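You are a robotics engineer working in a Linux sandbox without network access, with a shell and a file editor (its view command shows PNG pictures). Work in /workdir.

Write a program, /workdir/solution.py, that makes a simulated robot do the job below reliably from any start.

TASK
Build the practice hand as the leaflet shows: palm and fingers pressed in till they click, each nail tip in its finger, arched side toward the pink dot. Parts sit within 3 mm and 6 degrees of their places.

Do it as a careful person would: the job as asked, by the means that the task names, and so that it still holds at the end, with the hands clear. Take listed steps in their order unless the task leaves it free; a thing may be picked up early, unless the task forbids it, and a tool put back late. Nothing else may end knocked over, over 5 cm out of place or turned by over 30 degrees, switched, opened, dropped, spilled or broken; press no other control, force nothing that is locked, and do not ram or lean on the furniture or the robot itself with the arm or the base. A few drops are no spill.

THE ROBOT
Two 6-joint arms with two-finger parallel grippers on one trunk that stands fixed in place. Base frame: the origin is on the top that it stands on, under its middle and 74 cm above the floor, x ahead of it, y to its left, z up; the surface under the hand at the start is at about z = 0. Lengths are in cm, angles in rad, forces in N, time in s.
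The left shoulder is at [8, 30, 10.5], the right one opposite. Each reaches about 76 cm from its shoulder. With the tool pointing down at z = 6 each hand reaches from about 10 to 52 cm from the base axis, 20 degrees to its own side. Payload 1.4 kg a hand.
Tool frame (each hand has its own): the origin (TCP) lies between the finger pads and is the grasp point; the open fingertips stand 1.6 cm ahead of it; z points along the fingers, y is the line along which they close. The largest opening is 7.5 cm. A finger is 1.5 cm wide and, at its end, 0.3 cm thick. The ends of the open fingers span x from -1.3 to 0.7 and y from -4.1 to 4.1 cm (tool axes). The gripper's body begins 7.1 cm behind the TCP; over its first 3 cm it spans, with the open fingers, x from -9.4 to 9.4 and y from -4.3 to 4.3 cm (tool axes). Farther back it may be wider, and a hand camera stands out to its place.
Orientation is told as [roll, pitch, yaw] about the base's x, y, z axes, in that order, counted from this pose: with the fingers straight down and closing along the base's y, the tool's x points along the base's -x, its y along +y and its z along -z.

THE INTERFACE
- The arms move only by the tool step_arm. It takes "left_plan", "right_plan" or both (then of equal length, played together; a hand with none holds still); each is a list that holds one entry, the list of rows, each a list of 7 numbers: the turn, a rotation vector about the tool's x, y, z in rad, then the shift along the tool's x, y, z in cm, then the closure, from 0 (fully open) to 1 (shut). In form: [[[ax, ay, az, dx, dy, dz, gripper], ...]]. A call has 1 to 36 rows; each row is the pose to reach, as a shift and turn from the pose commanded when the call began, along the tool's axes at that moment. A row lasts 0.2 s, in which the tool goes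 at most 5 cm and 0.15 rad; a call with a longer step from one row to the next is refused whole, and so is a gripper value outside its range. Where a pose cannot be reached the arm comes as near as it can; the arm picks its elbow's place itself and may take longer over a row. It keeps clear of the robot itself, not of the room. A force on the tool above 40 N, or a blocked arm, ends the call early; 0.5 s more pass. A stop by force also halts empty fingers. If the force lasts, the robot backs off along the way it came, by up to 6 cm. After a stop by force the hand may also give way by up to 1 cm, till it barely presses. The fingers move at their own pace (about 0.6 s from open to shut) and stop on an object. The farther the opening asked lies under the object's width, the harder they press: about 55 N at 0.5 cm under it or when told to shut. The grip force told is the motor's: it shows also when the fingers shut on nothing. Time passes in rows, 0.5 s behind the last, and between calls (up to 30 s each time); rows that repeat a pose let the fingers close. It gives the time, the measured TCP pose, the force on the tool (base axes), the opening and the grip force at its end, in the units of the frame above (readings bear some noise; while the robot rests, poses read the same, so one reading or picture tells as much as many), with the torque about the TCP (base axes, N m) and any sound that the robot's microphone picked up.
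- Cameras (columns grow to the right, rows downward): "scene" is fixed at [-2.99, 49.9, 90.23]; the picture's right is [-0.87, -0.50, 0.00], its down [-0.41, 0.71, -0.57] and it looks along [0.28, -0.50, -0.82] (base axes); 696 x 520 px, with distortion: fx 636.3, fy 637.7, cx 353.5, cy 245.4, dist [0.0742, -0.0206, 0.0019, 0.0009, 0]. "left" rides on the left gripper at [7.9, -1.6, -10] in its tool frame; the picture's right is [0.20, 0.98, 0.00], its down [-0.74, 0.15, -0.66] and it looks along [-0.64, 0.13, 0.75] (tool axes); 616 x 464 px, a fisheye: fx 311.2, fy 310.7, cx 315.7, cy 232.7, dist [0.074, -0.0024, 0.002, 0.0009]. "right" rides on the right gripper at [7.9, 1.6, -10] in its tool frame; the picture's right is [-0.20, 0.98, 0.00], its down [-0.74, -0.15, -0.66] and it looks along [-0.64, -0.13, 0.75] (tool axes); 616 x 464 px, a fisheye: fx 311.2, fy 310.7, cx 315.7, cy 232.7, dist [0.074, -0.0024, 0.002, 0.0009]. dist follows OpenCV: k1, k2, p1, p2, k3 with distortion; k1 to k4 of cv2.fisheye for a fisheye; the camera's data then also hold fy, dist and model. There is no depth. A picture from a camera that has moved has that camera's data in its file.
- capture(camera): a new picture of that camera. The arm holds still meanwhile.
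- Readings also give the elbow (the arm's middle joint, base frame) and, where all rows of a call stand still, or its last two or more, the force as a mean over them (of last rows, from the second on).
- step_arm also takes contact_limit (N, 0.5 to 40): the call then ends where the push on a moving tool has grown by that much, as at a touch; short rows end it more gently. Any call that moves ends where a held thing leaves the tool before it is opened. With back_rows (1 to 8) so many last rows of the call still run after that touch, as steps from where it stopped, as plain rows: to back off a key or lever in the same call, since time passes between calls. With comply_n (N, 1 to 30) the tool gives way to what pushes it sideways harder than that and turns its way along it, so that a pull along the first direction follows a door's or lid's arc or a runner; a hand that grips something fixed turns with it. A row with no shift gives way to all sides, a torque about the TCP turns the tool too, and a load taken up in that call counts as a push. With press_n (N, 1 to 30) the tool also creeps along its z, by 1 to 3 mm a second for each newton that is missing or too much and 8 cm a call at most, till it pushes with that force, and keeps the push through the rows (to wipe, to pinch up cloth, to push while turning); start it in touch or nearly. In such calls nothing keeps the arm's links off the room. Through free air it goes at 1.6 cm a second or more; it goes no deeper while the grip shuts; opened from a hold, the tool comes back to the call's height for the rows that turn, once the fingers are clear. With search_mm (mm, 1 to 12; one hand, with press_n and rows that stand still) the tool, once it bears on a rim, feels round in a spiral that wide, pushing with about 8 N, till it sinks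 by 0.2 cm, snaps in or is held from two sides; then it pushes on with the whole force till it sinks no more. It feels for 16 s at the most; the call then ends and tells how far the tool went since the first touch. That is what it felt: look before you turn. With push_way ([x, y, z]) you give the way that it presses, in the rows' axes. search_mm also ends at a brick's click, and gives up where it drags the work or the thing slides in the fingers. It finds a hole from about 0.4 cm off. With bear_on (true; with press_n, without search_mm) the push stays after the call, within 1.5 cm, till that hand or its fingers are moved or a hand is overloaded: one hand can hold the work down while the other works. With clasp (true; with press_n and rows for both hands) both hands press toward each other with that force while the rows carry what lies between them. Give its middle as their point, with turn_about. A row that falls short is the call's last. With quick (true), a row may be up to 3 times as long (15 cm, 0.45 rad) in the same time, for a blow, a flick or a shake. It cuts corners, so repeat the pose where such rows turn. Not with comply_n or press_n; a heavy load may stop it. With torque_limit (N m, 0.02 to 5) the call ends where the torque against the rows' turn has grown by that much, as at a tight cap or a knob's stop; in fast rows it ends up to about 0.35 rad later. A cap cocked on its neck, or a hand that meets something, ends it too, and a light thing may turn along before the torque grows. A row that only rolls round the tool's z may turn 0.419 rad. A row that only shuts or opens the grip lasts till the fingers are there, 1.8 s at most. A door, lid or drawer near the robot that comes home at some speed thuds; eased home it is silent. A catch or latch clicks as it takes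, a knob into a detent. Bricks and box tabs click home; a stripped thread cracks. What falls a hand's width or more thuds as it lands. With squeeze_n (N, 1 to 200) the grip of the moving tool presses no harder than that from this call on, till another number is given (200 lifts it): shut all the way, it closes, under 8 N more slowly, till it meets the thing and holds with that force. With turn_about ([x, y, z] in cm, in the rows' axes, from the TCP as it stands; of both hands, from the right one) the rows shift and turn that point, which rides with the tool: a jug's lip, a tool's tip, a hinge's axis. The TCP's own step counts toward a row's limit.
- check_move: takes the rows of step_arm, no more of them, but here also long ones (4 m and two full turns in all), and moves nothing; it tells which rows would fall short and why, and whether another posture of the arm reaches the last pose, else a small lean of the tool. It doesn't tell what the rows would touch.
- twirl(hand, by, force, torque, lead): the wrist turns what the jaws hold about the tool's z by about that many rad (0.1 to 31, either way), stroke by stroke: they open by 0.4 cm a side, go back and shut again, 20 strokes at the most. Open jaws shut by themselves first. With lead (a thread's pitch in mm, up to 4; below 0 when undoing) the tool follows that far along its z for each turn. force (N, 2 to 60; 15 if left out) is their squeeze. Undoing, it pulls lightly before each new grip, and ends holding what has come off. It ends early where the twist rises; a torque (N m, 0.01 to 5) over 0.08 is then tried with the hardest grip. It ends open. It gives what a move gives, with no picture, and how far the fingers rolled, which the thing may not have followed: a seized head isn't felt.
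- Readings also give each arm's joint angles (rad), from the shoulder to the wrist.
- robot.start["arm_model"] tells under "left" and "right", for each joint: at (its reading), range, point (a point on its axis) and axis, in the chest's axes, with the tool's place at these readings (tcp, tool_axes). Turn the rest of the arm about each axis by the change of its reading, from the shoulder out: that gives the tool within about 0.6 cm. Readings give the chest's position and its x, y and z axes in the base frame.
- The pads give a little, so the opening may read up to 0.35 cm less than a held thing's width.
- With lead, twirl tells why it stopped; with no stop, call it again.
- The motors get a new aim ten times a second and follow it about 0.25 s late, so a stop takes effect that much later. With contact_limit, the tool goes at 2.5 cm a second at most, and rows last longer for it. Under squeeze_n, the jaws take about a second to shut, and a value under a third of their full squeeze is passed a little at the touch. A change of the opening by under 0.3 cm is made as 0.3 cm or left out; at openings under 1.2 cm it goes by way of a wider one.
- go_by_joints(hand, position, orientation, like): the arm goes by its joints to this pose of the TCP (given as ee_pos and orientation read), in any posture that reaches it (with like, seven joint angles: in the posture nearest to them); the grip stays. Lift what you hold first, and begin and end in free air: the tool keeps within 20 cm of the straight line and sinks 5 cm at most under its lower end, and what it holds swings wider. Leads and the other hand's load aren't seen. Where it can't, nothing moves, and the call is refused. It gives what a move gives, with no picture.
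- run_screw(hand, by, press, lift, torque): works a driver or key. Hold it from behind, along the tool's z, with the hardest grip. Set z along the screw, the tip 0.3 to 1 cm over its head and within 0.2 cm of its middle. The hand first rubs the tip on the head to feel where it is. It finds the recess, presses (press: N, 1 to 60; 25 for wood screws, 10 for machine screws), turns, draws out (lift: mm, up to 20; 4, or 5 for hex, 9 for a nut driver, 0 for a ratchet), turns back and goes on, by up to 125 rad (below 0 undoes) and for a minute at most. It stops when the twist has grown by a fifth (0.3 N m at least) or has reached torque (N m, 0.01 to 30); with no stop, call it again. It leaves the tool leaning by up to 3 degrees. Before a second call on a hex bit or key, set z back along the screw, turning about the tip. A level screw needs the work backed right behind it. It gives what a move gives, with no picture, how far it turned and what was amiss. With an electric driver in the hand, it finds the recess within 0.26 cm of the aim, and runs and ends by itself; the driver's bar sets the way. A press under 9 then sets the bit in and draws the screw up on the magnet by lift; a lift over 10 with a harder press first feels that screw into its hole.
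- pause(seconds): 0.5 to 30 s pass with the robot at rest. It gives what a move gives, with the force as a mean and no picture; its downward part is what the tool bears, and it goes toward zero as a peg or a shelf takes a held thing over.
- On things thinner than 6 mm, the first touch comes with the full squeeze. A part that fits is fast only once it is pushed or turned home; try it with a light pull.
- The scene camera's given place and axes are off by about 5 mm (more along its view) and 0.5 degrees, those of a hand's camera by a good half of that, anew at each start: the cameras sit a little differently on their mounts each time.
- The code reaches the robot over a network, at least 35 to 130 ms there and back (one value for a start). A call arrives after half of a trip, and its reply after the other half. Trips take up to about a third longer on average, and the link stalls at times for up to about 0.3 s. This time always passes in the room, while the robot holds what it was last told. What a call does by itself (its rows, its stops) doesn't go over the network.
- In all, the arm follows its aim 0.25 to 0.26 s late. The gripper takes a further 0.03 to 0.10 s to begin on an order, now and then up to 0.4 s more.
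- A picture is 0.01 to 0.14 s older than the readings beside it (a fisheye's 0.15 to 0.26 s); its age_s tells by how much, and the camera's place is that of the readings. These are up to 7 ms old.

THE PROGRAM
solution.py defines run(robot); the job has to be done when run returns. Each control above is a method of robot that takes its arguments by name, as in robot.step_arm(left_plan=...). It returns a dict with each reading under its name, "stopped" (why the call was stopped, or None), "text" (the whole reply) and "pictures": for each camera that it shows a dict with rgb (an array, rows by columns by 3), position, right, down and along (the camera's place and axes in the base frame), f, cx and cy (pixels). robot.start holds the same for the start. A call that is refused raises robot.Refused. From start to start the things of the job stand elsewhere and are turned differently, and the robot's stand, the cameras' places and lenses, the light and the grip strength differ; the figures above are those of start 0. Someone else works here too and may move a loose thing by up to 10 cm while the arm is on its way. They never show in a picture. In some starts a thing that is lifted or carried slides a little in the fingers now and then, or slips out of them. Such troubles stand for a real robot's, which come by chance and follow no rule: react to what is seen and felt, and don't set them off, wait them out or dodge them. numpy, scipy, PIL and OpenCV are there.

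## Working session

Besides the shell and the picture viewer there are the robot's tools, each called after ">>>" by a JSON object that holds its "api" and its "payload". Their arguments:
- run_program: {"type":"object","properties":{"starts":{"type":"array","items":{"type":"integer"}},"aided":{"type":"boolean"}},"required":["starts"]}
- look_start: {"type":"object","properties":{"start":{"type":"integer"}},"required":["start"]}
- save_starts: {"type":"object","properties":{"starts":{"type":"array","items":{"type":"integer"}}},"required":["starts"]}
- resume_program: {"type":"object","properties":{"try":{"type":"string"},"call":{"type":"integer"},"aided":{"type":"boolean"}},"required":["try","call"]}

Start 0 reads:
time: 0.0
left_ee_pos: [39.78, 29.49, 11.46]
left_orientation: [-0.012, 0.012, 0.005]
left_wrist_force: [-0.6, -0.5, -0.3]
left_ft_torque: [0.0, -0.02, -0.01]
left_grip_width: 7.5
left_gripper_force: 0.0
left_joint angles: [0.007, 0.442, 0.0, 1.328, 1.386, 1.559, 0.012]
left_elbow: [19.31, 29.91, 34.4]
right_ee_pos: [39.83, -29.45, 12.18]
right_orientation: [0.007, 0.017, -0.004]
right_wrist_force: [1.4, 0.6, -0.5]
right_ft_torque: [0.02, -0.03, 0.05]
right_grip_width: 7.5
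right_gripper_force: 0.1
right_joint angles: [0.01, 0.45, 0.0, 1.286, 1.422, 1.564, 0.016]
right_elbow: [19.5, -29.91, 34.3]
chest position: [-0.0, -0.01, 10.49]
chest axes: [[1.0, 0.0, 0.0], [0.0, 1.0, 0.0], [0.0, 0.0, 1.0]]
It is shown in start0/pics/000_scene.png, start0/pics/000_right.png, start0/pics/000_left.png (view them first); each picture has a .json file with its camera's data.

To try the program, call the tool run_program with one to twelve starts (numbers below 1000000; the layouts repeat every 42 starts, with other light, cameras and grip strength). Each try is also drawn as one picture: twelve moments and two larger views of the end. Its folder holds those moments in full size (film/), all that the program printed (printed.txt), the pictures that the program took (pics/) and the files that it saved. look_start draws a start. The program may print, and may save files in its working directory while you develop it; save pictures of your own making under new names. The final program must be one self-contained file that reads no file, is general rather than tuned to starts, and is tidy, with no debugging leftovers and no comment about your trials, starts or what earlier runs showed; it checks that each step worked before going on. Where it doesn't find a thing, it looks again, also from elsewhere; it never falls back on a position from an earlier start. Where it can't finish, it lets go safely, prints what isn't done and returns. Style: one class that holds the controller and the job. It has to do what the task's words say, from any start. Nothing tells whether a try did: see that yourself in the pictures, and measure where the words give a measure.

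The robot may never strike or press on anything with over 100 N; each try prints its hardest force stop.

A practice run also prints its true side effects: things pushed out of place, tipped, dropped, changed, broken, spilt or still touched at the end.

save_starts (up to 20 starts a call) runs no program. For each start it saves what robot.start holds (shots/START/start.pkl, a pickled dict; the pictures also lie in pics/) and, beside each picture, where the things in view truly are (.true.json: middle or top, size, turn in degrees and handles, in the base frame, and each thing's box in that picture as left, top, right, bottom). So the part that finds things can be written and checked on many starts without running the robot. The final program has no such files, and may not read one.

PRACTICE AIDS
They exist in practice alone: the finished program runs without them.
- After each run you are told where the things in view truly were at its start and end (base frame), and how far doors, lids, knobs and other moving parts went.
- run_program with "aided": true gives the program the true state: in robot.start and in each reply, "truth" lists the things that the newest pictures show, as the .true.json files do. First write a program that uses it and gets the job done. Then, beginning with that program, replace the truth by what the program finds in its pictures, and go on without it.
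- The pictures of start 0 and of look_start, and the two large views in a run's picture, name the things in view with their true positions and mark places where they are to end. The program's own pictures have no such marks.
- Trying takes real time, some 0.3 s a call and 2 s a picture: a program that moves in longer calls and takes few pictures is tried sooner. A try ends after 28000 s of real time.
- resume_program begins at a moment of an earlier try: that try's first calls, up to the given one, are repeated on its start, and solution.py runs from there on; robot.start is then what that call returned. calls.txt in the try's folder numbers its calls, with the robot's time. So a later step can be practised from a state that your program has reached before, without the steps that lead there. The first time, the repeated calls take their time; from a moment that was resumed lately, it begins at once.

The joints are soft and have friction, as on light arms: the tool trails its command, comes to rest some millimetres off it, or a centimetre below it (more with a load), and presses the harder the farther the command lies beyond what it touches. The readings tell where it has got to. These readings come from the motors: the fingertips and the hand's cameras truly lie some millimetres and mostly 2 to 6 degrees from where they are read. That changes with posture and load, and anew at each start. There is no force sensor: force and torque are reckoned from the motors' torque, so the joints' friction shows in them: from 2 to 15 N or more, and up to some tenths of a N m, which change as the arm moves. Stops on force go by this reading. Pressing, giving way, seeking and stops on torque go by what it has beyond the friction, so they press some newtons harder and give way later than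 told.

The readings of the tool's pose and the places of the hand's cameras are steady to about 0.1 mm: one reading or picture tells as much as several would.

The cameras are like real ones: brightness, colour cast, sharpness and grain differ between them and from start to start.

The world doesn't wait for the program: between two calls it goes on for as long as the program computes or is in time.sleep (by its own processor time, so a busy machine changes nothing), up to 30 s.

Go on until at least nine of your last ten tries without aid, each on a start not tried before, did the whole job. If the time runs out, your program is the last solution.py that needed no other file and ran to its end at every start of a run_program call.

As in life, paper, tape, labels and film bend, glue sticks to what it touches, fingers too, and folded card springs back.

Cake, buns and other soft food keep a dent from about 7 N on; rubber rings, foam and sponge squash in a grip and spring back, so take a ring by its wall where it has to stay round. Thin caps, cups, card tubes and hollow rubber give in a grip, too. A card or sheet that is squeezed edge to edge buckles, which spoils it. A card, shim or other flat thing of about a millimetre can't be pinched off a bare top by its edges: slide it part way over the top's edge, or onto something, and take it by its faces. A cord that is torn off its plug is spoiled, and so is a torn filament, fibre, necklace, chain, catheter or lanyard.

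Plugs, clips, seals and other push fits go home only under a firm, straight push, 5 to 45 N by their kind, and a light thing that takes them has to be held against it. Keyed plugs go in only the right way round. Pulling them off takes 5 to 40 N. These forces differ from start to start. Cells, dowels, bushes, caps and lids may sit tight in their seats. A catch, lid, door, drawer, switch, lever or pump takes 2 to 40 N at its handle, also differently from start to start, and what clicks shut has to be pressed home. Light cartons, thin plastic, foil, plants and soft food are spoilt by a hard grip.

```bash
cd /workdir; ls -laR . | head -50; cat start0/pics/*.json; nproc; free -g; python3 -c "import cv2, scipy, numpy; print(cv2.__version__, scipy.__version__, numpy.__version__)"; pip list 2>/dev/null
```

```text
.:
total 16
drwxr-xr-x  4 agent agent 4096 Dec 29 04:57 .
drwxr-xr-x 22 root  root  4096 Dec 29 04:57 ..
drwxr-xr-x  2 agent agent 4096 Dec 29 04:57 pics
drwxr-xr-x  3 agent agent 4096 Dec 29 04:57 start0

./pics:
total 8
drwxr-xr-x 2 agent agent 4096 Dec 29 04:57 .
drwxr-xr-x 4 agent agent 4096 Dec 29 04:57 ..

./start0:
total 12
drwxr-xr-x 3 agent agent 4096 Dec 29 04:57 .
drwxr-xr-x 4 agent agent 4096 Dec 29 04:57 ..
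drwxr-xr-x 2 agent agent 4096 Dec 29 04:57 pics

./start0/pics:
total 1208
drwxr-xr-x 2 agent agent   4096 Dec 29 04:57 .
drwxr-xr-x 3 agent agent   4096 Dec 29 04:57 ..
-rw-r--r-- 1 agent agent    268 Jan  1  1970 000_left.json
-rw-r--r-- 1 agent agent 353902 Jan  1  1970 000_left.png
-rw-r--r-- 1 agent agent    271 Jan  1  1970 000_right.json
-rw-r--r-- 1 agent agent 401706 Jan  1  1970 000_right.png
-rw-r--r-- 1 agent agent    273 Jan  1  1970 000_scene.json
-rw-r--r-- 1 agent agent 450840 Jan  1  1970 000_scene.png
{"position": [32.11, 27.89, 21.62], "right": [-0.208, 0.978, -0.0095], "down": [0.7459, 0.1649, 0.6454], "along": [0.6328, 0.1271, -0.7638], "f": 311.2, "cx": 315.7, "cy": 232.7, "fy": 310.7, "dist": [0.074, -0.0024, 0.002, 0.0009], "model": "fisheye", "age_s": 0.198}{"position": [32.22, -27.91, 22.31], "right": [0.2071, 0.9784, 0.0029], "down": [0.7495, -0.1606, 0.6422], "along": [0.6288, -0.1308, -0.7664], "f": 311.2, "cx": 315.7, "cy": 232.7, "fy": 310.7, "dist": [0.074, -0.0024, 0.002, 0.0009], "model": "fisheye", "age_s": 0.218}{"position": [-2.99, 49.9, 90.23], "right": [-0.8682, -0.4963, 0.0], "down": [-0.4075, 0.7129, -0.5708], "along": [0.2833, -0.4955, -0.8211], "f": 636.3, "cx": 353.5, "cy": 245.4, "fy": 637.7, "dist": [0.0742, -0.0206, 0.0019, 0.0009, 0], "model": "radial", "age_s": 0.097}2
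               total        used        free      shared  buff/cache   available
Mem:               3           0           3           0           0           3
Swap:              0           0           0
4.12.0 1.16.1 2.3.5
```

View /workdir/start0/pics/000_scene.png

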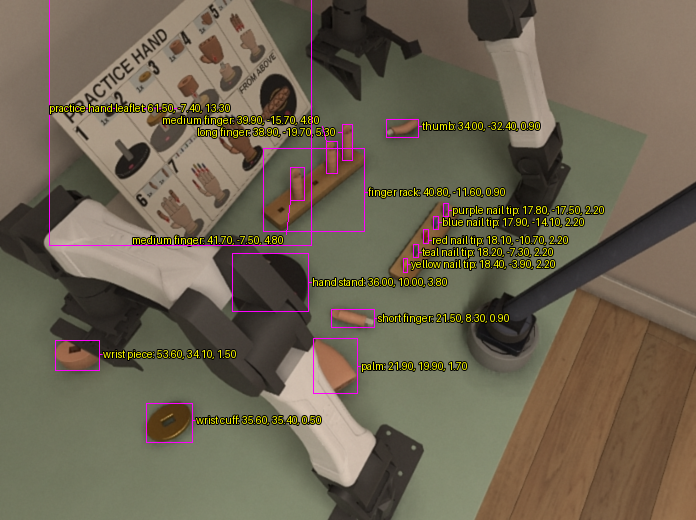

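View /workdir/start0/pics/000_right.png

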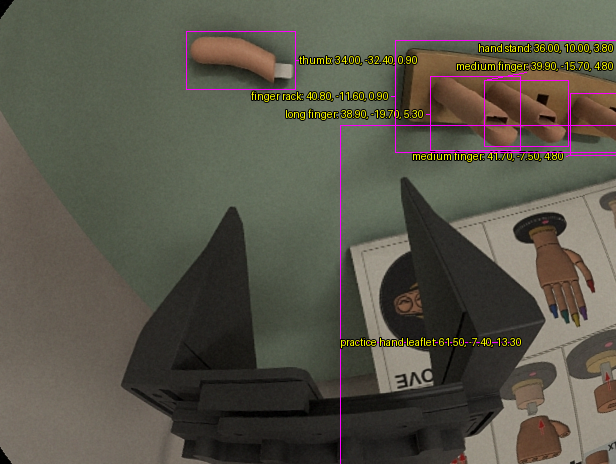

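View /workdir/start0/pics/000_left.png

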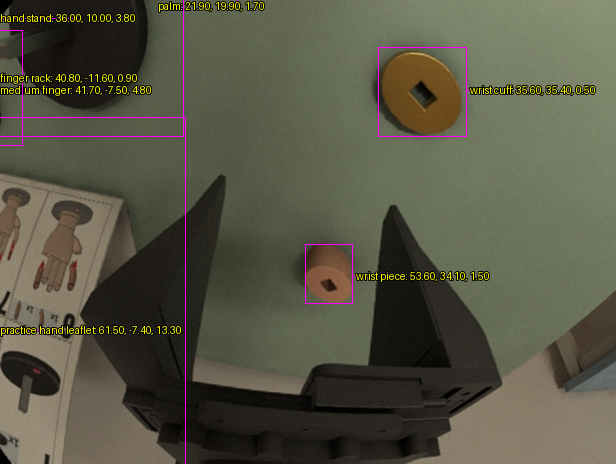

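>>> {"api": "save_starts", "payload": {"starts": [0,1,2,3,4,5,6,7,8,9,10,11,12,13,14,15,16,17,18,19]}}

```text
shots/0: start.pkl, pics/000_scene.true.json, pics/000_right.true.json, pics/000_left.true.json
shots/1: start.pkl, pics/000_scene.true.json, pics/000_right.true.json, pics/000_left.true.json
shots/2: start.pkl, pics/000_scene.true.json, pics/000_right.true.json, pics/000_left.true.json
shots/3: start.pkl, pics/000_scene.true.json, pics/000_right.true.json, pics/000_left.true.json
shots/4: start.pkl, pics/000_scene.true.json, pics/000_right.true.json, pics/000_left.true.json
shots/5: start.pkl, pics/000_scene.true.json, pics/000_right.true.json, pics/000_left.true.json
shots/6: start.pkl, pics/000_scene.true.json, pics/000_right.true.json, pics/000_left.true.json
shots/7: start.pkl, pics/000_scene.true.json, pics/000_right.true.json, pics/000_left.true.json
shots/8: start.pkl, pics/000_scene.true.json, pics/000_right.true.json, pics/000_left.true.json
shots/9: start.pkl, pics/000_scene.true.json, pics/000_right.true.json, pics/000_left.true.json
shots/10: start.pkl, pics/000_scene.true.json, pics/000_right.true.json, pics/000_left.true.json
shots/11: start.pkl, pics/000_scene.true.json, pics/000_right.true.json, pics/000_left.true.json
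shots/12: start.pkl, pics/000_scene.true.json, pics/000_right.true.json, pics/000_left.true.json
shots/13: start.pkl, pics/000_scene.true.json, pics/000_right.true.json, pics/000_left.true.json
shots/14: start.pkl, pics/000_scene.true.json, pics/000_right.true.json, pics/000_left.true.json
shots/15: start.pkl, pics/000_scene.true.json, pics/000_right.true.json, pics/000_left.true.json
shots/16: start.pkl, pics/000_scene.true.json, pics/000_right.true.json, pics/000_left.true.json
shots/17: start.pkl, pics/000_scene.true.json, pics/000_right.true.json, pics/000_left.true.json
shots/18: start.pkl, pics/000_scene.true.json, pics/000_right.true.json, pics/000_left.true.json
shots/19: start.pkl, pics/000_scene.true.json, pics/000_right.true.json, pics/000_left.true.json
```

>>> {"api": "look_start", "payload": {"start": 1}}

```text
time: 0.0
left_ee_pos: [39.69, 29.44, 11.5]
left_orientation: [-0.009, 0.014, 0.003]
left_wrist_force: [0.6, 0.0, -0.4]
left_ft_torque: [0.01, 0.01, -0.02]
left_grip_width: 7.5
left_gripper_force: 0.1
left_joint angles: [0.01, 0.438, 0.0, 1.332, 1.384, 1.562, 0.014]
left_elbow: [19.2, 29.89, 34.41]
right_ee_pos: [39.78, -29.42, 12.16]
right_orientation: [0.012, 0.021, -0.002]
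right_wrist_force: [0.0, 0.7, -0.7]
right_ft_torque: [-0.01, -0.01, -0.02]
right_grip_width: 7.5
right_gripper_force: 0.1
right_joint angles: [0.009, 0.452, 0.0, 1.286, 1.424, 1.559, 0.012]
right_elbow: [19.5, -29.9, 34.3]
chest position: [-0.02, 0.02, 10.5]
chest axes: [[1.0, 0.0, 0.0], [0.0, 1.0, 0.0], [0.0, 0.0, 1.0]]
pictures: runs/002_start1/pics/000_scene.png, runs/002_start1/pics/000_right.png, runs/002_start1/pics/000_left.png
```

```bash
cd /workdir; ls -R shots/0; cat shots/0/pics/000_scene.true.json; echo; python3 -c "
import pickle
d=pickle.load(open('shots/0/start.pkl','rb'))
for k,v in d.items():
    if k=='pictures':
        for c,p in v.items(): print(c,{a:(b if a!='rgb' else b.shape) for a,b in p.items()})
    else: print(k,repr(v))
"
```

```text
shots/0:
pics
start.pkl

shots/0/pics:
000_left.json
000_left.png
000_left.true.json
000_right.json
000_right.png
000_right.true.json
000_scene.json
000_scene.png
000_scene.true.json
{"time_s": 0.0, "things": [{"name": "wrist cuff", "centre": [35.6, 35.4, 0.5], "size": [6.4, 4.8, 1.0], "yaw": -117.0, "tilt": 0, "foot_top_z": [0.0, 1.0], "box": [146, 403, 192, 442]}, {"name": "wrist piece", "centre": [53.6, 34.1, 1.5], "size": [5.6, 4.0, 3.0], "yaw": 43.0, "tilt": 0, "foot_top_z": [0.0, 3.0], "box": [55, 340, 99, 370]}, {"name": "yellow nail tip", "centre": [18.4, -3.9, 2.2], "size": [1.2, 0.3, 3.5], "yaw": -92.0, "tilt": 0, "foot_top_z": [0.4, 3.9], "box": [403, 258, 407, 272]}, {"name": "purple nail tip", "centre": [17.8, -17.5, 2.2], "size": [1.2, 0.3, 3.5], "yaw": -92.0, "tilt": 0, "foot_top_z": [0.4, 3.9], "box": [443, 203, 448, 216]}, {"name": "teal nail tip", "centre": [18.2, -7.3, 2.2], "size": [1.2, 0.3, 3.5], "yaw": -92.0, "tilt": 0, "foot_top_z": [0.4, 3.9], "box": [413, 244, 418, 257]}, {"name": "blue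 nail tip", "centre": [17.9, -14.1, 2.2], "size": [1.2, 0.3, 3.5], "yaw": -92.0, "tilt": 0, "foot_top_z": [0.4, 3.9], "box": [433, 216, 438, 229]}, {"name": "red nail tip", "centre": [18.1, -10.7, 2.2], "size": [1.2, 0.3, 3.5], "yaw": -92.0, "tilt": 0, "foot_top_z": [0.4, 3.9], "box": [423, 229, 428, 243]}, {"name": "palm", "centre": [21.9, 19.9, 1.7], "size": [11.6, 4.0, 8.0], "yaw": -116.0, "tilt": 94, "foot_top_z": [-0.6, 4.0], "box": [313, 338, 357, 393]}, {"name": "long finger", "centre": [38.9, -19.7, 5.3], "size": [1.8, 1.8, 9.4], "yaw": -103.0, "tilt": 0, "foot_top_z": [0.6, 10.0], "box": [342, 124, 352, 160]}, {"name": "medium finger", "centre": [41.7, -7.5, 4.8], "size": [1.8, 1.8, 8.3], "yaw": -103.0, "tilt": 0, "foot_top_z": [0.6, 8.9], "box": [290, 167, 304, 200]}, {"name": "medium finger", "centre": [39.9, -15.7, 4.8], "size": [1.8, 1.8, 8.3], "yaw": -103.0, "tilt": 0, "foot_top_z": [0.6, 8.9], "box": [326, 141, 337, 173]}, {"name": "short finger", "centre": [21.5, 8.3, 0.9], "size": [1.8, 1.8, 6.8], "yaw": -76.0, "tilt": 90, "foot_top_z": [-0.1, 1.9], "box": [331, 309, 374, 327]}, {"name": "thumb", "centre": [34.0, -32.4, 0.9], "size": [2.9, 1.8, 6.8], "yaw": -21.0, "tilt": 86, "foot_top_z": [-0.5, 2.3], "box": [386, 119, 418, 137]}, {"name": "finger rack", "centre": [40.8, -11.6, 0.9], "size": [21.6, 4.8, 1.8], "yaw": -103.0, "tilt": 0, "foot_top_z": [0.0, 1.8], "box": [263, 148, 364, 231]}, {"name": "hand stand", "centre": [36.0, 10.0, 3.8], "size": [12.4, 12.4, 7.5], "yaw": -90.0, "tilt": 0, "foot_top_z": [0.0, 7.5], "box": [232, 253, 308, 311]}, {"name": "practice hand leaflet", "centre": [61.5, -7.4, 13.3], "size": [42.0, 19.3, 26.5], "yaw": -88.0, "tilt": 0, "foot_top_z": [0.0, 26.5], "box": [49, -33, 311, 245]}]}
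stopped None
text 'time: 0.0\nleft_ee_pos: [39.78, 29.49, 11.46]\nleft_orientation: [-0.012, 0.012, 0.005]\nleft_wrist_force: [-0.6, -0.5, -0.3]\nleft_ft_torque: [0.0, -0.02, -0.01]\nleft_grip_width: 7.5\nleft_gripper_force: 0.0\nleft_joint angles: [0.007, 0.442, 0.0, 1.328, 1.386, 1.559, 0.012]\nleft_elbow: [19.31, 29.91, 34.4]\nright_ee_pos: [39.83, -29.45, 12.18]\nright_orientation: [0.007, 0.017, -0.004]\nright_wrist_force: [1.4, 0.6, -0.5]\nright_ft_torque: [0.02, -0.03, 0.05]\nright_grip_width: 7.5\nright_gripper_force: 0.1\nright_joint angles: [0.01, 0.45, 0.0, 1.286, 1.422, 1.564, 0.016]\nright_elbow: [19.5, -29.91, 34.3]\nchest position: [-0.0, -0.01, 10.49]\nchest axes: [[1.0, 0.0, 0.0], [0.0, 1.0, 0.0], [0.0, 0.0, 1.0]]'
time 0.0
left_ee_pos [39.78, 29.49, 11.46]
left_orientation [-0.012, 0.012, 0.005]
left_wrist_force [-0.6, -0.5, -0.3]
left_ft_torque [0.0, -0.02, -0.01]
left_grip_width 7.5
left_gripper_force 0.0
left_joint angles [0.007, 0.442, 0.0, 1.328, 1.386, 1.559, 0.012]
left_elbow [19.31, 29.91, 34.4]
right_ee_pos [39.83, -29.45, 12.18]
right_orientation [0.007, 0.017, -0.004]
right_wrist_force [1.4, 0.6, -0.5]
right_ft_torque [0.02, -0.03, 0.05]
right_grip_width 7.5
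right_gripper_force 0.1
right_joint angles [0.01, 0.45, 0.0, 1.286, 1.422, 1.564, 0.016]
right_elbow [19.5, -29.91, 34.3]
chest position [-0.0, -0.01, 10.49]
chest axes [[1.0, 0.0, 0.0], [0.0, 1.0, 0.0], [0.0, 0.0, 1.0]]
scene {'position': array([-2.99, 49.9 , 90.23]), 'right': array([-0.8682, -0.4963,  0.    ]), 'down': array([-0.4075,  0.7129, -0.5708]), 'along': array([ 0.2833, -0.4955, -0.8211]), 'f': 636.3, 'cx': 353.5, 'cy': 245.4, 'fy': 637.7, 'dist': array([ 0.0742, -0.0206,  0.0019,  0.0009,  0.    ]), 'model': 'radial', 'age_s': 0.097, 'rgb': (520, 696, 3)}
right {'position': array([ 32.22, -27.91,  22.31]), 'right': array([0.2071, 0.9784, 0.0029]), 'down': array([ 0.7495, -0.1606,  0.6422]), 'along': array([ 0.6288, -0.1308, -0.7664]), 'f': 311.2, 'cx': 315.7, 'cy': 232.7, 'fy': 310.7, 'dist': array([ 0.074 , -0.0024,  0.002 ,  0.0009]), 'model': 'fisheye', 'age_s': 0.218, 'rgb': (464, 616, 3)}
left {'position': array([32.11, 27.89, 21.62]), 'right': array([-0.208 ,  0.978 , -0.0095]), 'down': array([0.7459, 0.1649, 0.6454]), 'along': array([ 0.6328,  0.1271, -0.7638]), 'f': 311.2, 'cx': 315.7, 'cy': 232.7, 'fy': 310.7, 'dist': array([ 0.074 , -0.0024,  0.002 ,  0.0009]), 'model': 'fisheye', 'age_s': 0.198, 'rgb': (464, 616, 3)}
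arm_model {'left': {'at': [0.00768, 0.44087, 0.0, 1.3282, 1.38509, 1.55875, 0.01292], 'range': [[-2.58309, 3.01942], [-1.53589, 2.05949], [0.0, 0.0], [0.03491, 3.05433], [-1.53589, 1.53589], [0.03491, 3.10669], [-2.05949, 2.05949]], 'point': [[6.0, 30.0, -4.09], [8.0, 29.98, 0.0], [8.0, 29.98, 0.0], [19.27, 29.9, 23.88], [44.47, 29.71, 24.93], [48.32, 29.68, 17.48], [44.33, 29.67, 14.01]], 'axis': [[0.0, 0.0, -1.0], [0.0076, 1.0, 0.0], [0.0, 0.0, 0.0], [0.0076, 1.0, 0.0], [0.0076, 1.0, 0.0], [0.9999, -0.0076, -0.0126], [0.0127, 0.0119, 0.9999]], 'slides': [False, False, False, False, False, False, False], 'tcp': [39.76, 29.49, 0.96], 'tool_axes': [[-0.9999, -0.0053, 0.0128], [-0.0054, 0.9999, -0.0118], [-0.0127, -0.0119, -0.9999]]}, 'right': {'at': [0.01082, 0.45099, 0.0, 1.28578, 1.42279, 1.56312, 0.01484], 'range': [[-2.58309, 3.01942], [-1.53589, 2.05949], [0.0, 0.0], [0.03491, 3.05433], [-1.53589, 1.53589], [0.03491, 3.10669], [-2.05949, 2.05949]], 'point': [[6.0, -30.0, -4.09], [8.0, -29.98, 0.0], [8.0, -29.98, 0.0], [19.51, -29.85, 23.76], [44.66, -29.58, 25.63], [48.48, -29.54, 18.16], [44.46, -29.55, 14.7]], 'axis': [[0.0, 0.0, 1.0], [-0.0109, 0.9999, 0.0], [0.0, 0.0, 0.0], [-0.0109, 0.9999, 0.0], [-0.0109, 0.9999, 0.0], [-0.9998, -0.0109, 0.0181], [-0.0182, 0.0074, -0.9998]], 'slides': [False, False, False, False, False, False, False], 'tcp': [39.83, -29.44, 1.69], 'tool_axes': [[-0.9998, 0.004, 0.0182], [0.0041, 1.0, 0.0074], [-0.0182, 0.0074, -0.9998]]}}
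```

View /workdir/runs/002_start1/pics/000_scene.png

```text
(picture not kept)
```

```bash
cd /workdir; mkdir -p dev out; cat > dev/sheet.py <<'E'
import pickle,sys,cv2,numpy as np
def sheet(ims,cols,scale=1.0):
    h=max(i.shape[0] for i in ims); w=max(i.shape[1] for i in ims)
    rows=(len(ims)+cols-1)//cols
    S=np.zeros((rows*h,cols*w,3),np.uint8)
    for k,i in enumerate(ims):
        S[k//cols*h:k//cols*h+i.shape[0],k%cols*w:k%cols*w+i.shape[1]]=i
    return cv2.resize(S,None,fx=scale,fy=scale,interpolation=cv2.INTER_AREA)
if __name__=='__main__':
    for g in range(0,20,6):
        ims=[]
        for s in range(g,min(g+6,20)):
            d=pickle.load(open(f'shots/{s}/start.pkl','rb'))
            im=d['pictures']['scene']['rgb'][:,:,::-1].copy()
            cv2.putText(im,str(s),(5,25),0,0.8,(0,255,255),2)
            ims.append(im)
            p=d['pictures']['scene']; print(s,p['position'],p['along'],p['f'],p['rgb'].shape, d['pictures']['left']['f'],d['pictures']['left']['rgb'].shape, d['pictures']['left']['model'],d['left_ee_pos'],d['chest position'])
        cv2.imwrite(f'out/sheet{g}.png',sheet(ims,3))
E
python3 dev/sheet.py
```

```text
0 [-2.99 49.9  90.23] [ 0.2833 -0.4955 -0.8211] 636.3 (520, 696, 3) 311.2 (464, 616, 3) fisheye [39.78, 29.49, 11.46] [-0.0, -0.01, 10.49]
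1 [-37.89  75.6  145.48] [ 0.3992 -0.4849 -0.7781] 719.1 (520, 696, 3) 311.2 (464, 616, 3) fisheye [39.69, 29.44, 11.5] [-0.02, 0.02, 10.5]
2 [-24.56  66.7   42.13] [ 0.623  -0.7059 -0.337 ] 719.1 (520, 696, 3) 311.2 (464, 616, 3) fisheye [39.78, 29.51, 11.8] [0.01, 0.01, 10.51]
3 [-13.75 -14.75 139.13] [ 0.2838  0.0787 -0.9557] 719.1 (520, 696, 3) 311.2 (464, 616, 3) fisheye [39.81, 29.43, 11.15] [-0.0, 0.01, 10.52]
4 [  4.13  11.32 111.65] [ 0.2791 -0.0955 -0.9555] 585.3 (520, 696, 3) 311.2 (464, 616, 3) fisheye [39.76, 29.47, 11.43] [-0.01, 0.0, 10.51]
5 [-35.73  31.87  68.05] [ 0.6419 -0.4223 -0.64  ] 597.2 (520, 696, 3) 311.2 (464, 616, 3) fisheye [39.8, 29.41, 10.47] [-0.01, 0.02, 10.5]
6 [-12.37 -14.85 141.26] [ 0.2866  0.0403 -0.9572] 719.1 (520, 696, 3) 311.2 (464, 616, 3) fisheye [39.85, 29.44, 11.58] [0.01, 0.0, 10.5]
7 [-53.51 122.44 114.36] [ 0.4516 -0.6771 -0.581 ] 719.1 (520, 696, 3) 311.2 (464, 616, 3) fisheye [39.73, 29.42, 11.42] [0.01, -0.01, 10.5]
8 [-19.63  51.52  80.89] [ 0.4222 -0.5702 -0.7047] 618.7 (520, 696, 3) 311.2 (464, 616, 3) fisheye [39.83, 29.49, 11.49] [0.02, 0.01, 10.49]
9 [-25.98  29.43  95.58] [ 0.4581 -0.3849 -0.8012] 719.1 (520, 696, 3) 311.2 (464, 616, 3) fisheye [39.74, 29.44, 11.86] [0.02, 0.0, 10.5]
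10 [  0.69  81.32 104.87] [ 0.2006 -0.6797 -0.7055] 719.1 (520, 696, 3) 311.2 (464, 616, 3) fisheye [39.84, 29.38, 11.41] [0.01, -0.01, 10.51]
11 [-40.63 -75.78  41.35] [ 0.723   0.6171 -0.3106] 719.1 (520, 696, 3) 311.2 (464, 616, 3) fisheye [39.82, 29.42, 11.44] [-0.0, -0.01, 10.49]
12 [-70.45 101.98 106.94] [ 0.5676 -0.6087 -0.5544] 719.1 (520, 696, 3) 311.2 (464, 616, 3) fisheye [39.69, 29.52, 10.62] [-0.01, -0.01, 10.53]
13 [  7.87  -2.09 109.7 ] [ 0.1732  0.0961 -0.9802] 609.0 (520, 696, 3) 311.2 (464, 616, 3) fisheye [39.8, 29.39, 11.52] [-0.02, 0.0, 10.49]
14 [-22.75  44.62  75.47] [ 0.4761 -0.5528 -0.6839] 684.3 (520, 696, 3) 311.2 (464, 616, 3) fisheye [39.71, 29.43, 11.45] [0.01, -0.0, 10.51]
15 [-34.87  62.54  67.88] [ 0.6555 -0.5214 -0.5463] 685.2 (520, 696, 3) 311.2 (464, 616, 3) fisheye [39.84, 29.4, 11.45] [0.02, 0.0, 10.51]
16 [ -0.3  -42.05  86.4 ] [ 0.3068  0.5197 -0.7974] 676.8 (520, 696, 3) 311.2 (464, 616, 3) fisheye [39.55, 29.39, 12.23] [-0.01, -0.0, 10.51]
17 [  7.41   4.9  107.82] [ 0.2477 -0.1375 -0.959 ] 529.1 (520, 696, 3) 311.2 (464, 616, 3) fisheye [39.76, 29.48, 11.48] [-0.01, 0.0, 10.49]
18 [-27.68  43.2   68.04] [ 0.6048 -0.5185 -0.6045] 683.2 (520, 696, 3) 311.2 (464, 616, 3) fisheye [39.77, 29.43, 11.3] [0.0, -0.0, 10.49]
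19 [-47.27  73.23  88.29] [ 0.5658 -0.5724 -0.5935] 719.1 (520, 696, 3) 311.2 (464, 616, 3) fisheye [39.78, 29.42, 11.45] [-0.0, 0.0, 10.5]
```

>>> {"api": "save_starts", "payload": {"starts": [20,21,22,23,24,25,26,27,28,29,30,31,32,33,34,35,36,37,38,39]}}

```text
shots/20: start.pkl, pics/000_scene.true.json, pics/000_right.true.json, pics/000_left.true.json
shots/21: start.pkl, pics/000_scene.true.json, pics/000_right.true.json, pics/000_left.true.json
shots/22: start.pkl, pics/000_scene.true.json, pics/000_right.true.json, pics/000_left.true.json
shots/23: start.pkl, pics/000_scene.true.json, pics/000_right.true.json, pics/000_left.true.json
shots/24: start.pkl, pics/000_scene.true.json, pics/000_right.true.json, pics/000_left.true.json
shots/25: start.pkl, pics/000_scene.true.json, pics/000_right.true.json, pics/000_left.true.json
shots/26: start.pkl, pics/000_scene.true.json, pics/000_right.true.json, pics/000_left.true.json
shots/27: start.pkl, pics/000_scene.true.json, pics/000_right.true.json, pics/000_left.true.json
shots/28: start.pkl, pics/000_scene.true.json, pics/000_right.true.json, pics/000_left.true.json
shots/29: start.pkl, pics/000_scene.true.json, pics/000_right.true.json, pics/000_left.true.json
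shots/30: start.pkl, pics/000_scene.true.json, pics/000_right.true.json, pics/000_left.true.json
shots/31: start.pkl, pics/000_scene.true.json, pics/000_right.true.json, pics/000_left.true.json
shots/32: start.pkl, pics/000_scene.true.json, pics/000_right.true.json, pics/000_left.true.json
shots/33: start.pkl, pics/000_scene.true.json, pics/000_right.true.json, pics/000_left.true.json
shots/34: start.pkl, pics/000_scene.true.json, pics/000_right.true.json, pics/000_left.true.json
shots/35: start.pkl, pics/000_scene.true.json, pics/000_right.true.json, pics/000_left.true.json
shots/36: start.pkl, pics/000_scene.true.json, pics/000_right.true.json, pics/000_left.true.json
shots/37: start.pkl, pics/000_scene.true.json, pics/000_right.true.json, pics/000_left.true.json
shots/38: start.pkl, pics/000_scene.true.json, pics/000_right.true.json, pics/000_left.true.json
shots/39: start.pkl, pics/000_scene.true.json, pics/000_right.true.json, pics/000_left.true.json
```

View /workdir/out/sheet0.png

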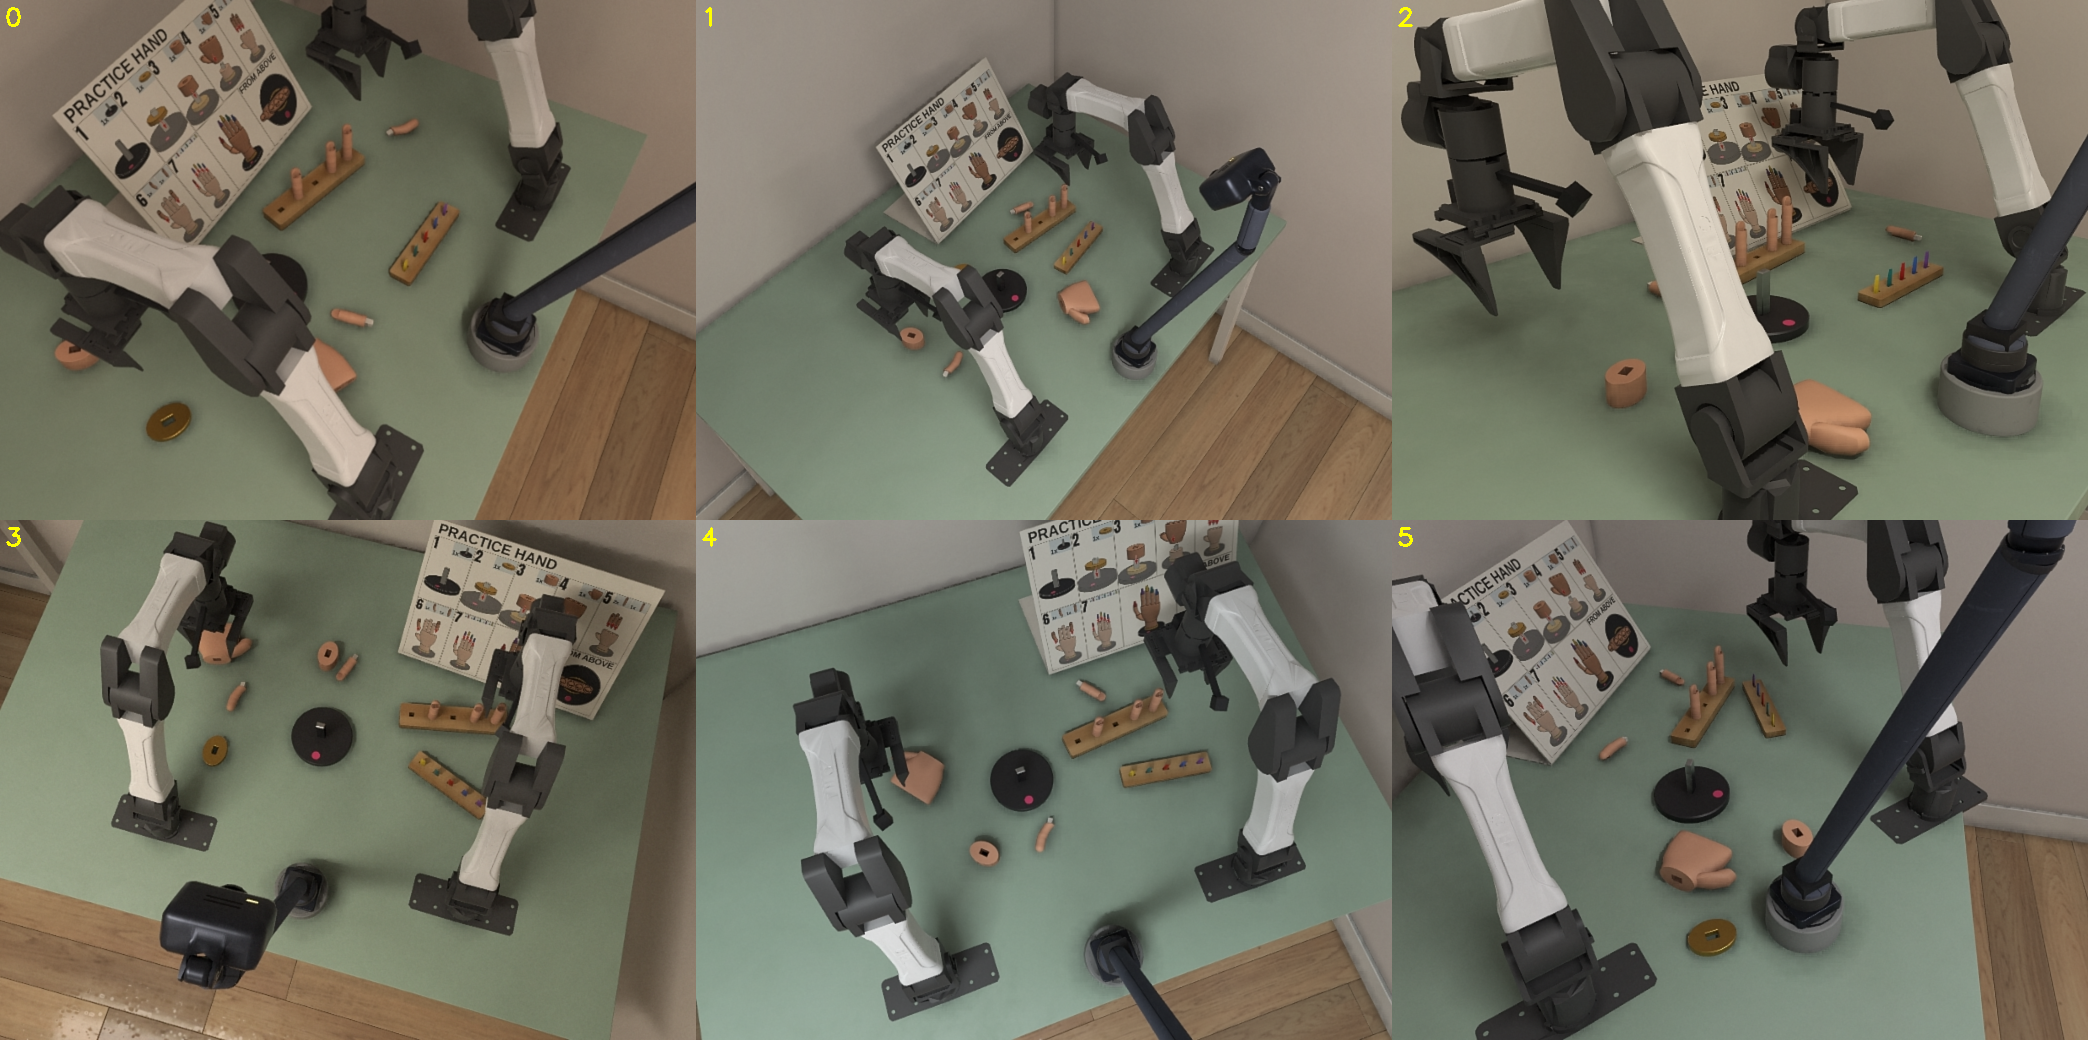

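View /workdir/out/sheet12.png

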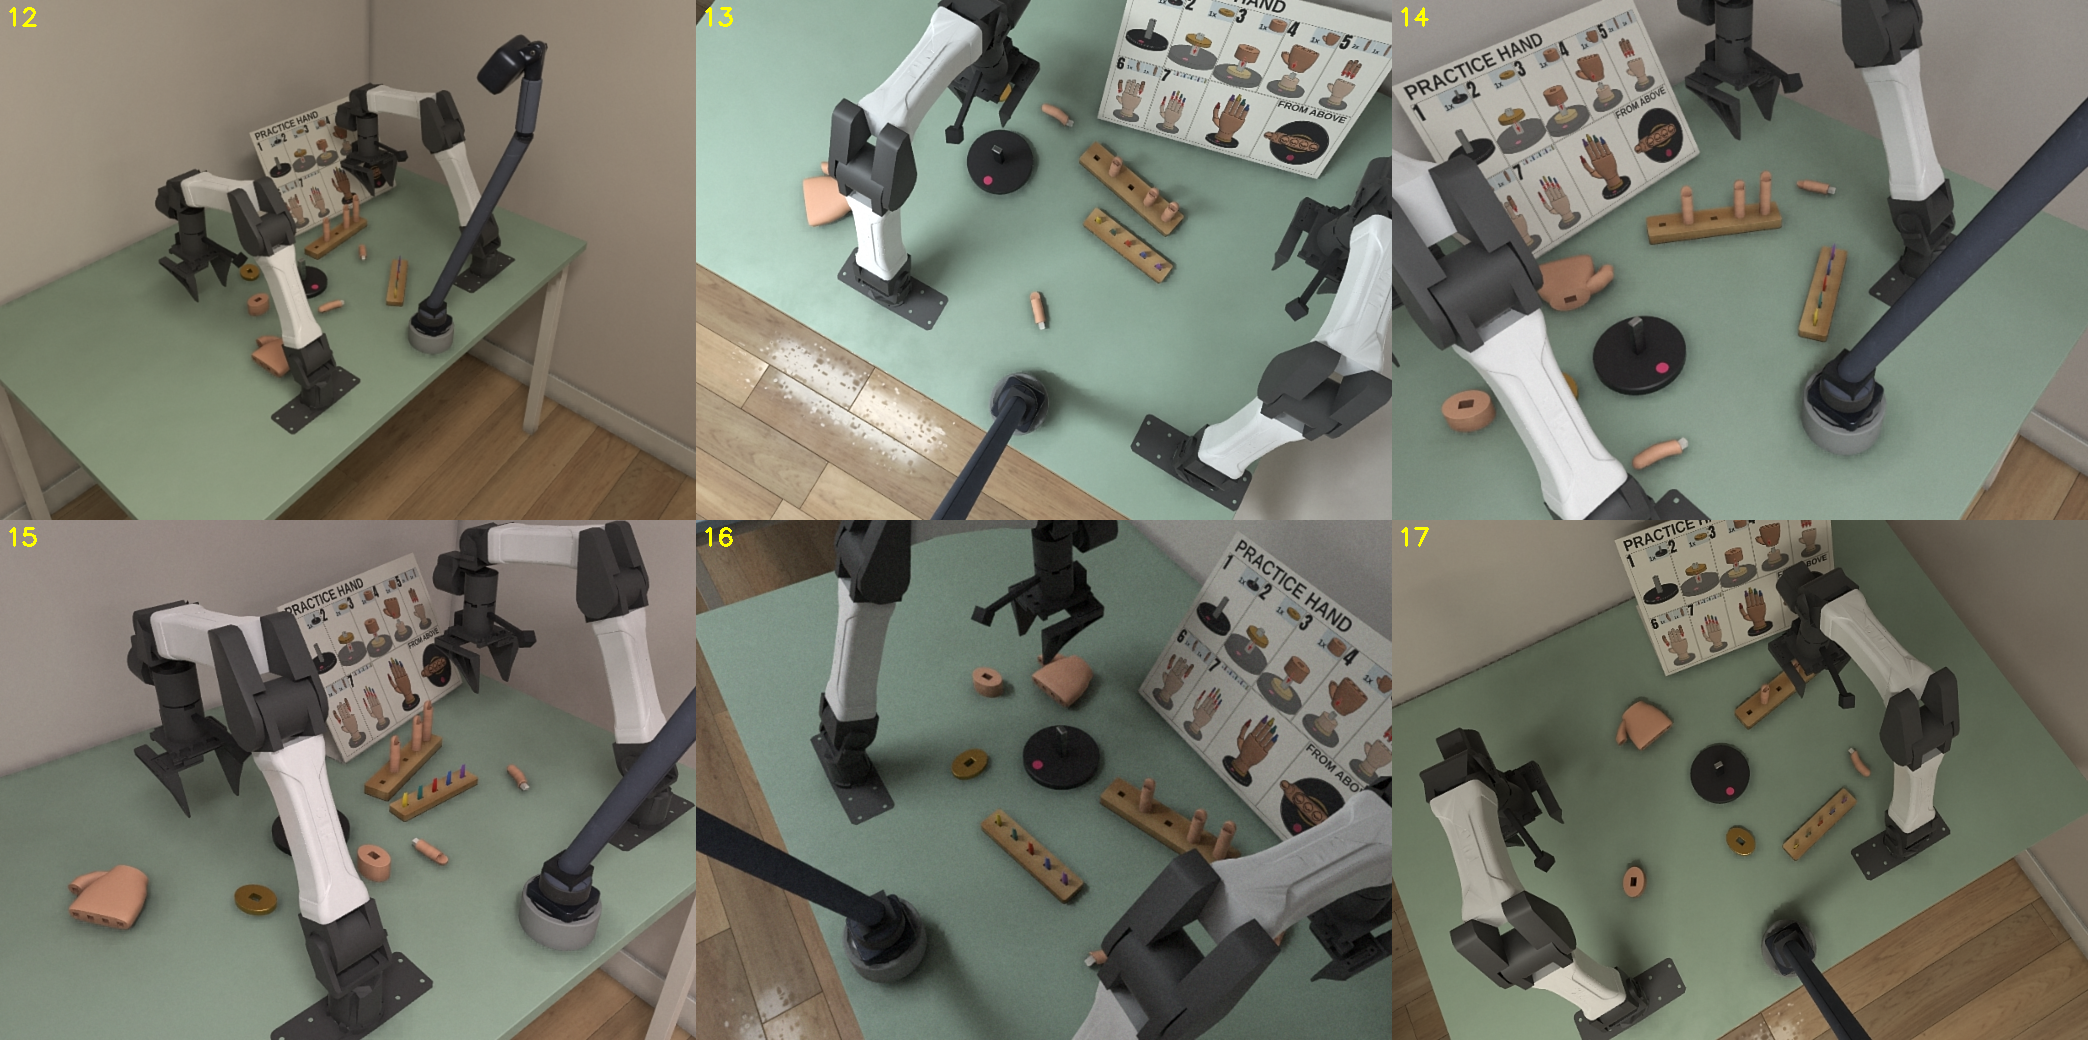

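>>> {"api": "save_starts", "payload": {"starts": [40,41,42,43,44,84,85]}}

```text
shots/40: start.pkl, pics/000_scene.true.json, pics/000_right.true.json, pics/000_left.true.json
shots/41: start.pkl, pics/000_scene.true.json, pics/000_right.true.json, pics/000_left.true.json
shots/42: start.pkl, pics/000_scene.true.json, pics/000_right.true.json, pics/000_left.true.json
shots/43: start.pkl, pics/000_scene.true.json, pics/000_right.true.json, pics/000_left.true.json
shots/44: start.pkl, pics/000_scene.true.json, pics/000_right.true.json, pics/000_left.true.json
shots/84: start.pkl, pics/000_scene.true.json, pics/000_right.true.json, pics/000_left.true.json
shots/85: start.pkl, pics/000_scene.true.json, pics/000_right.true.json, pics/000_left.true.json
```

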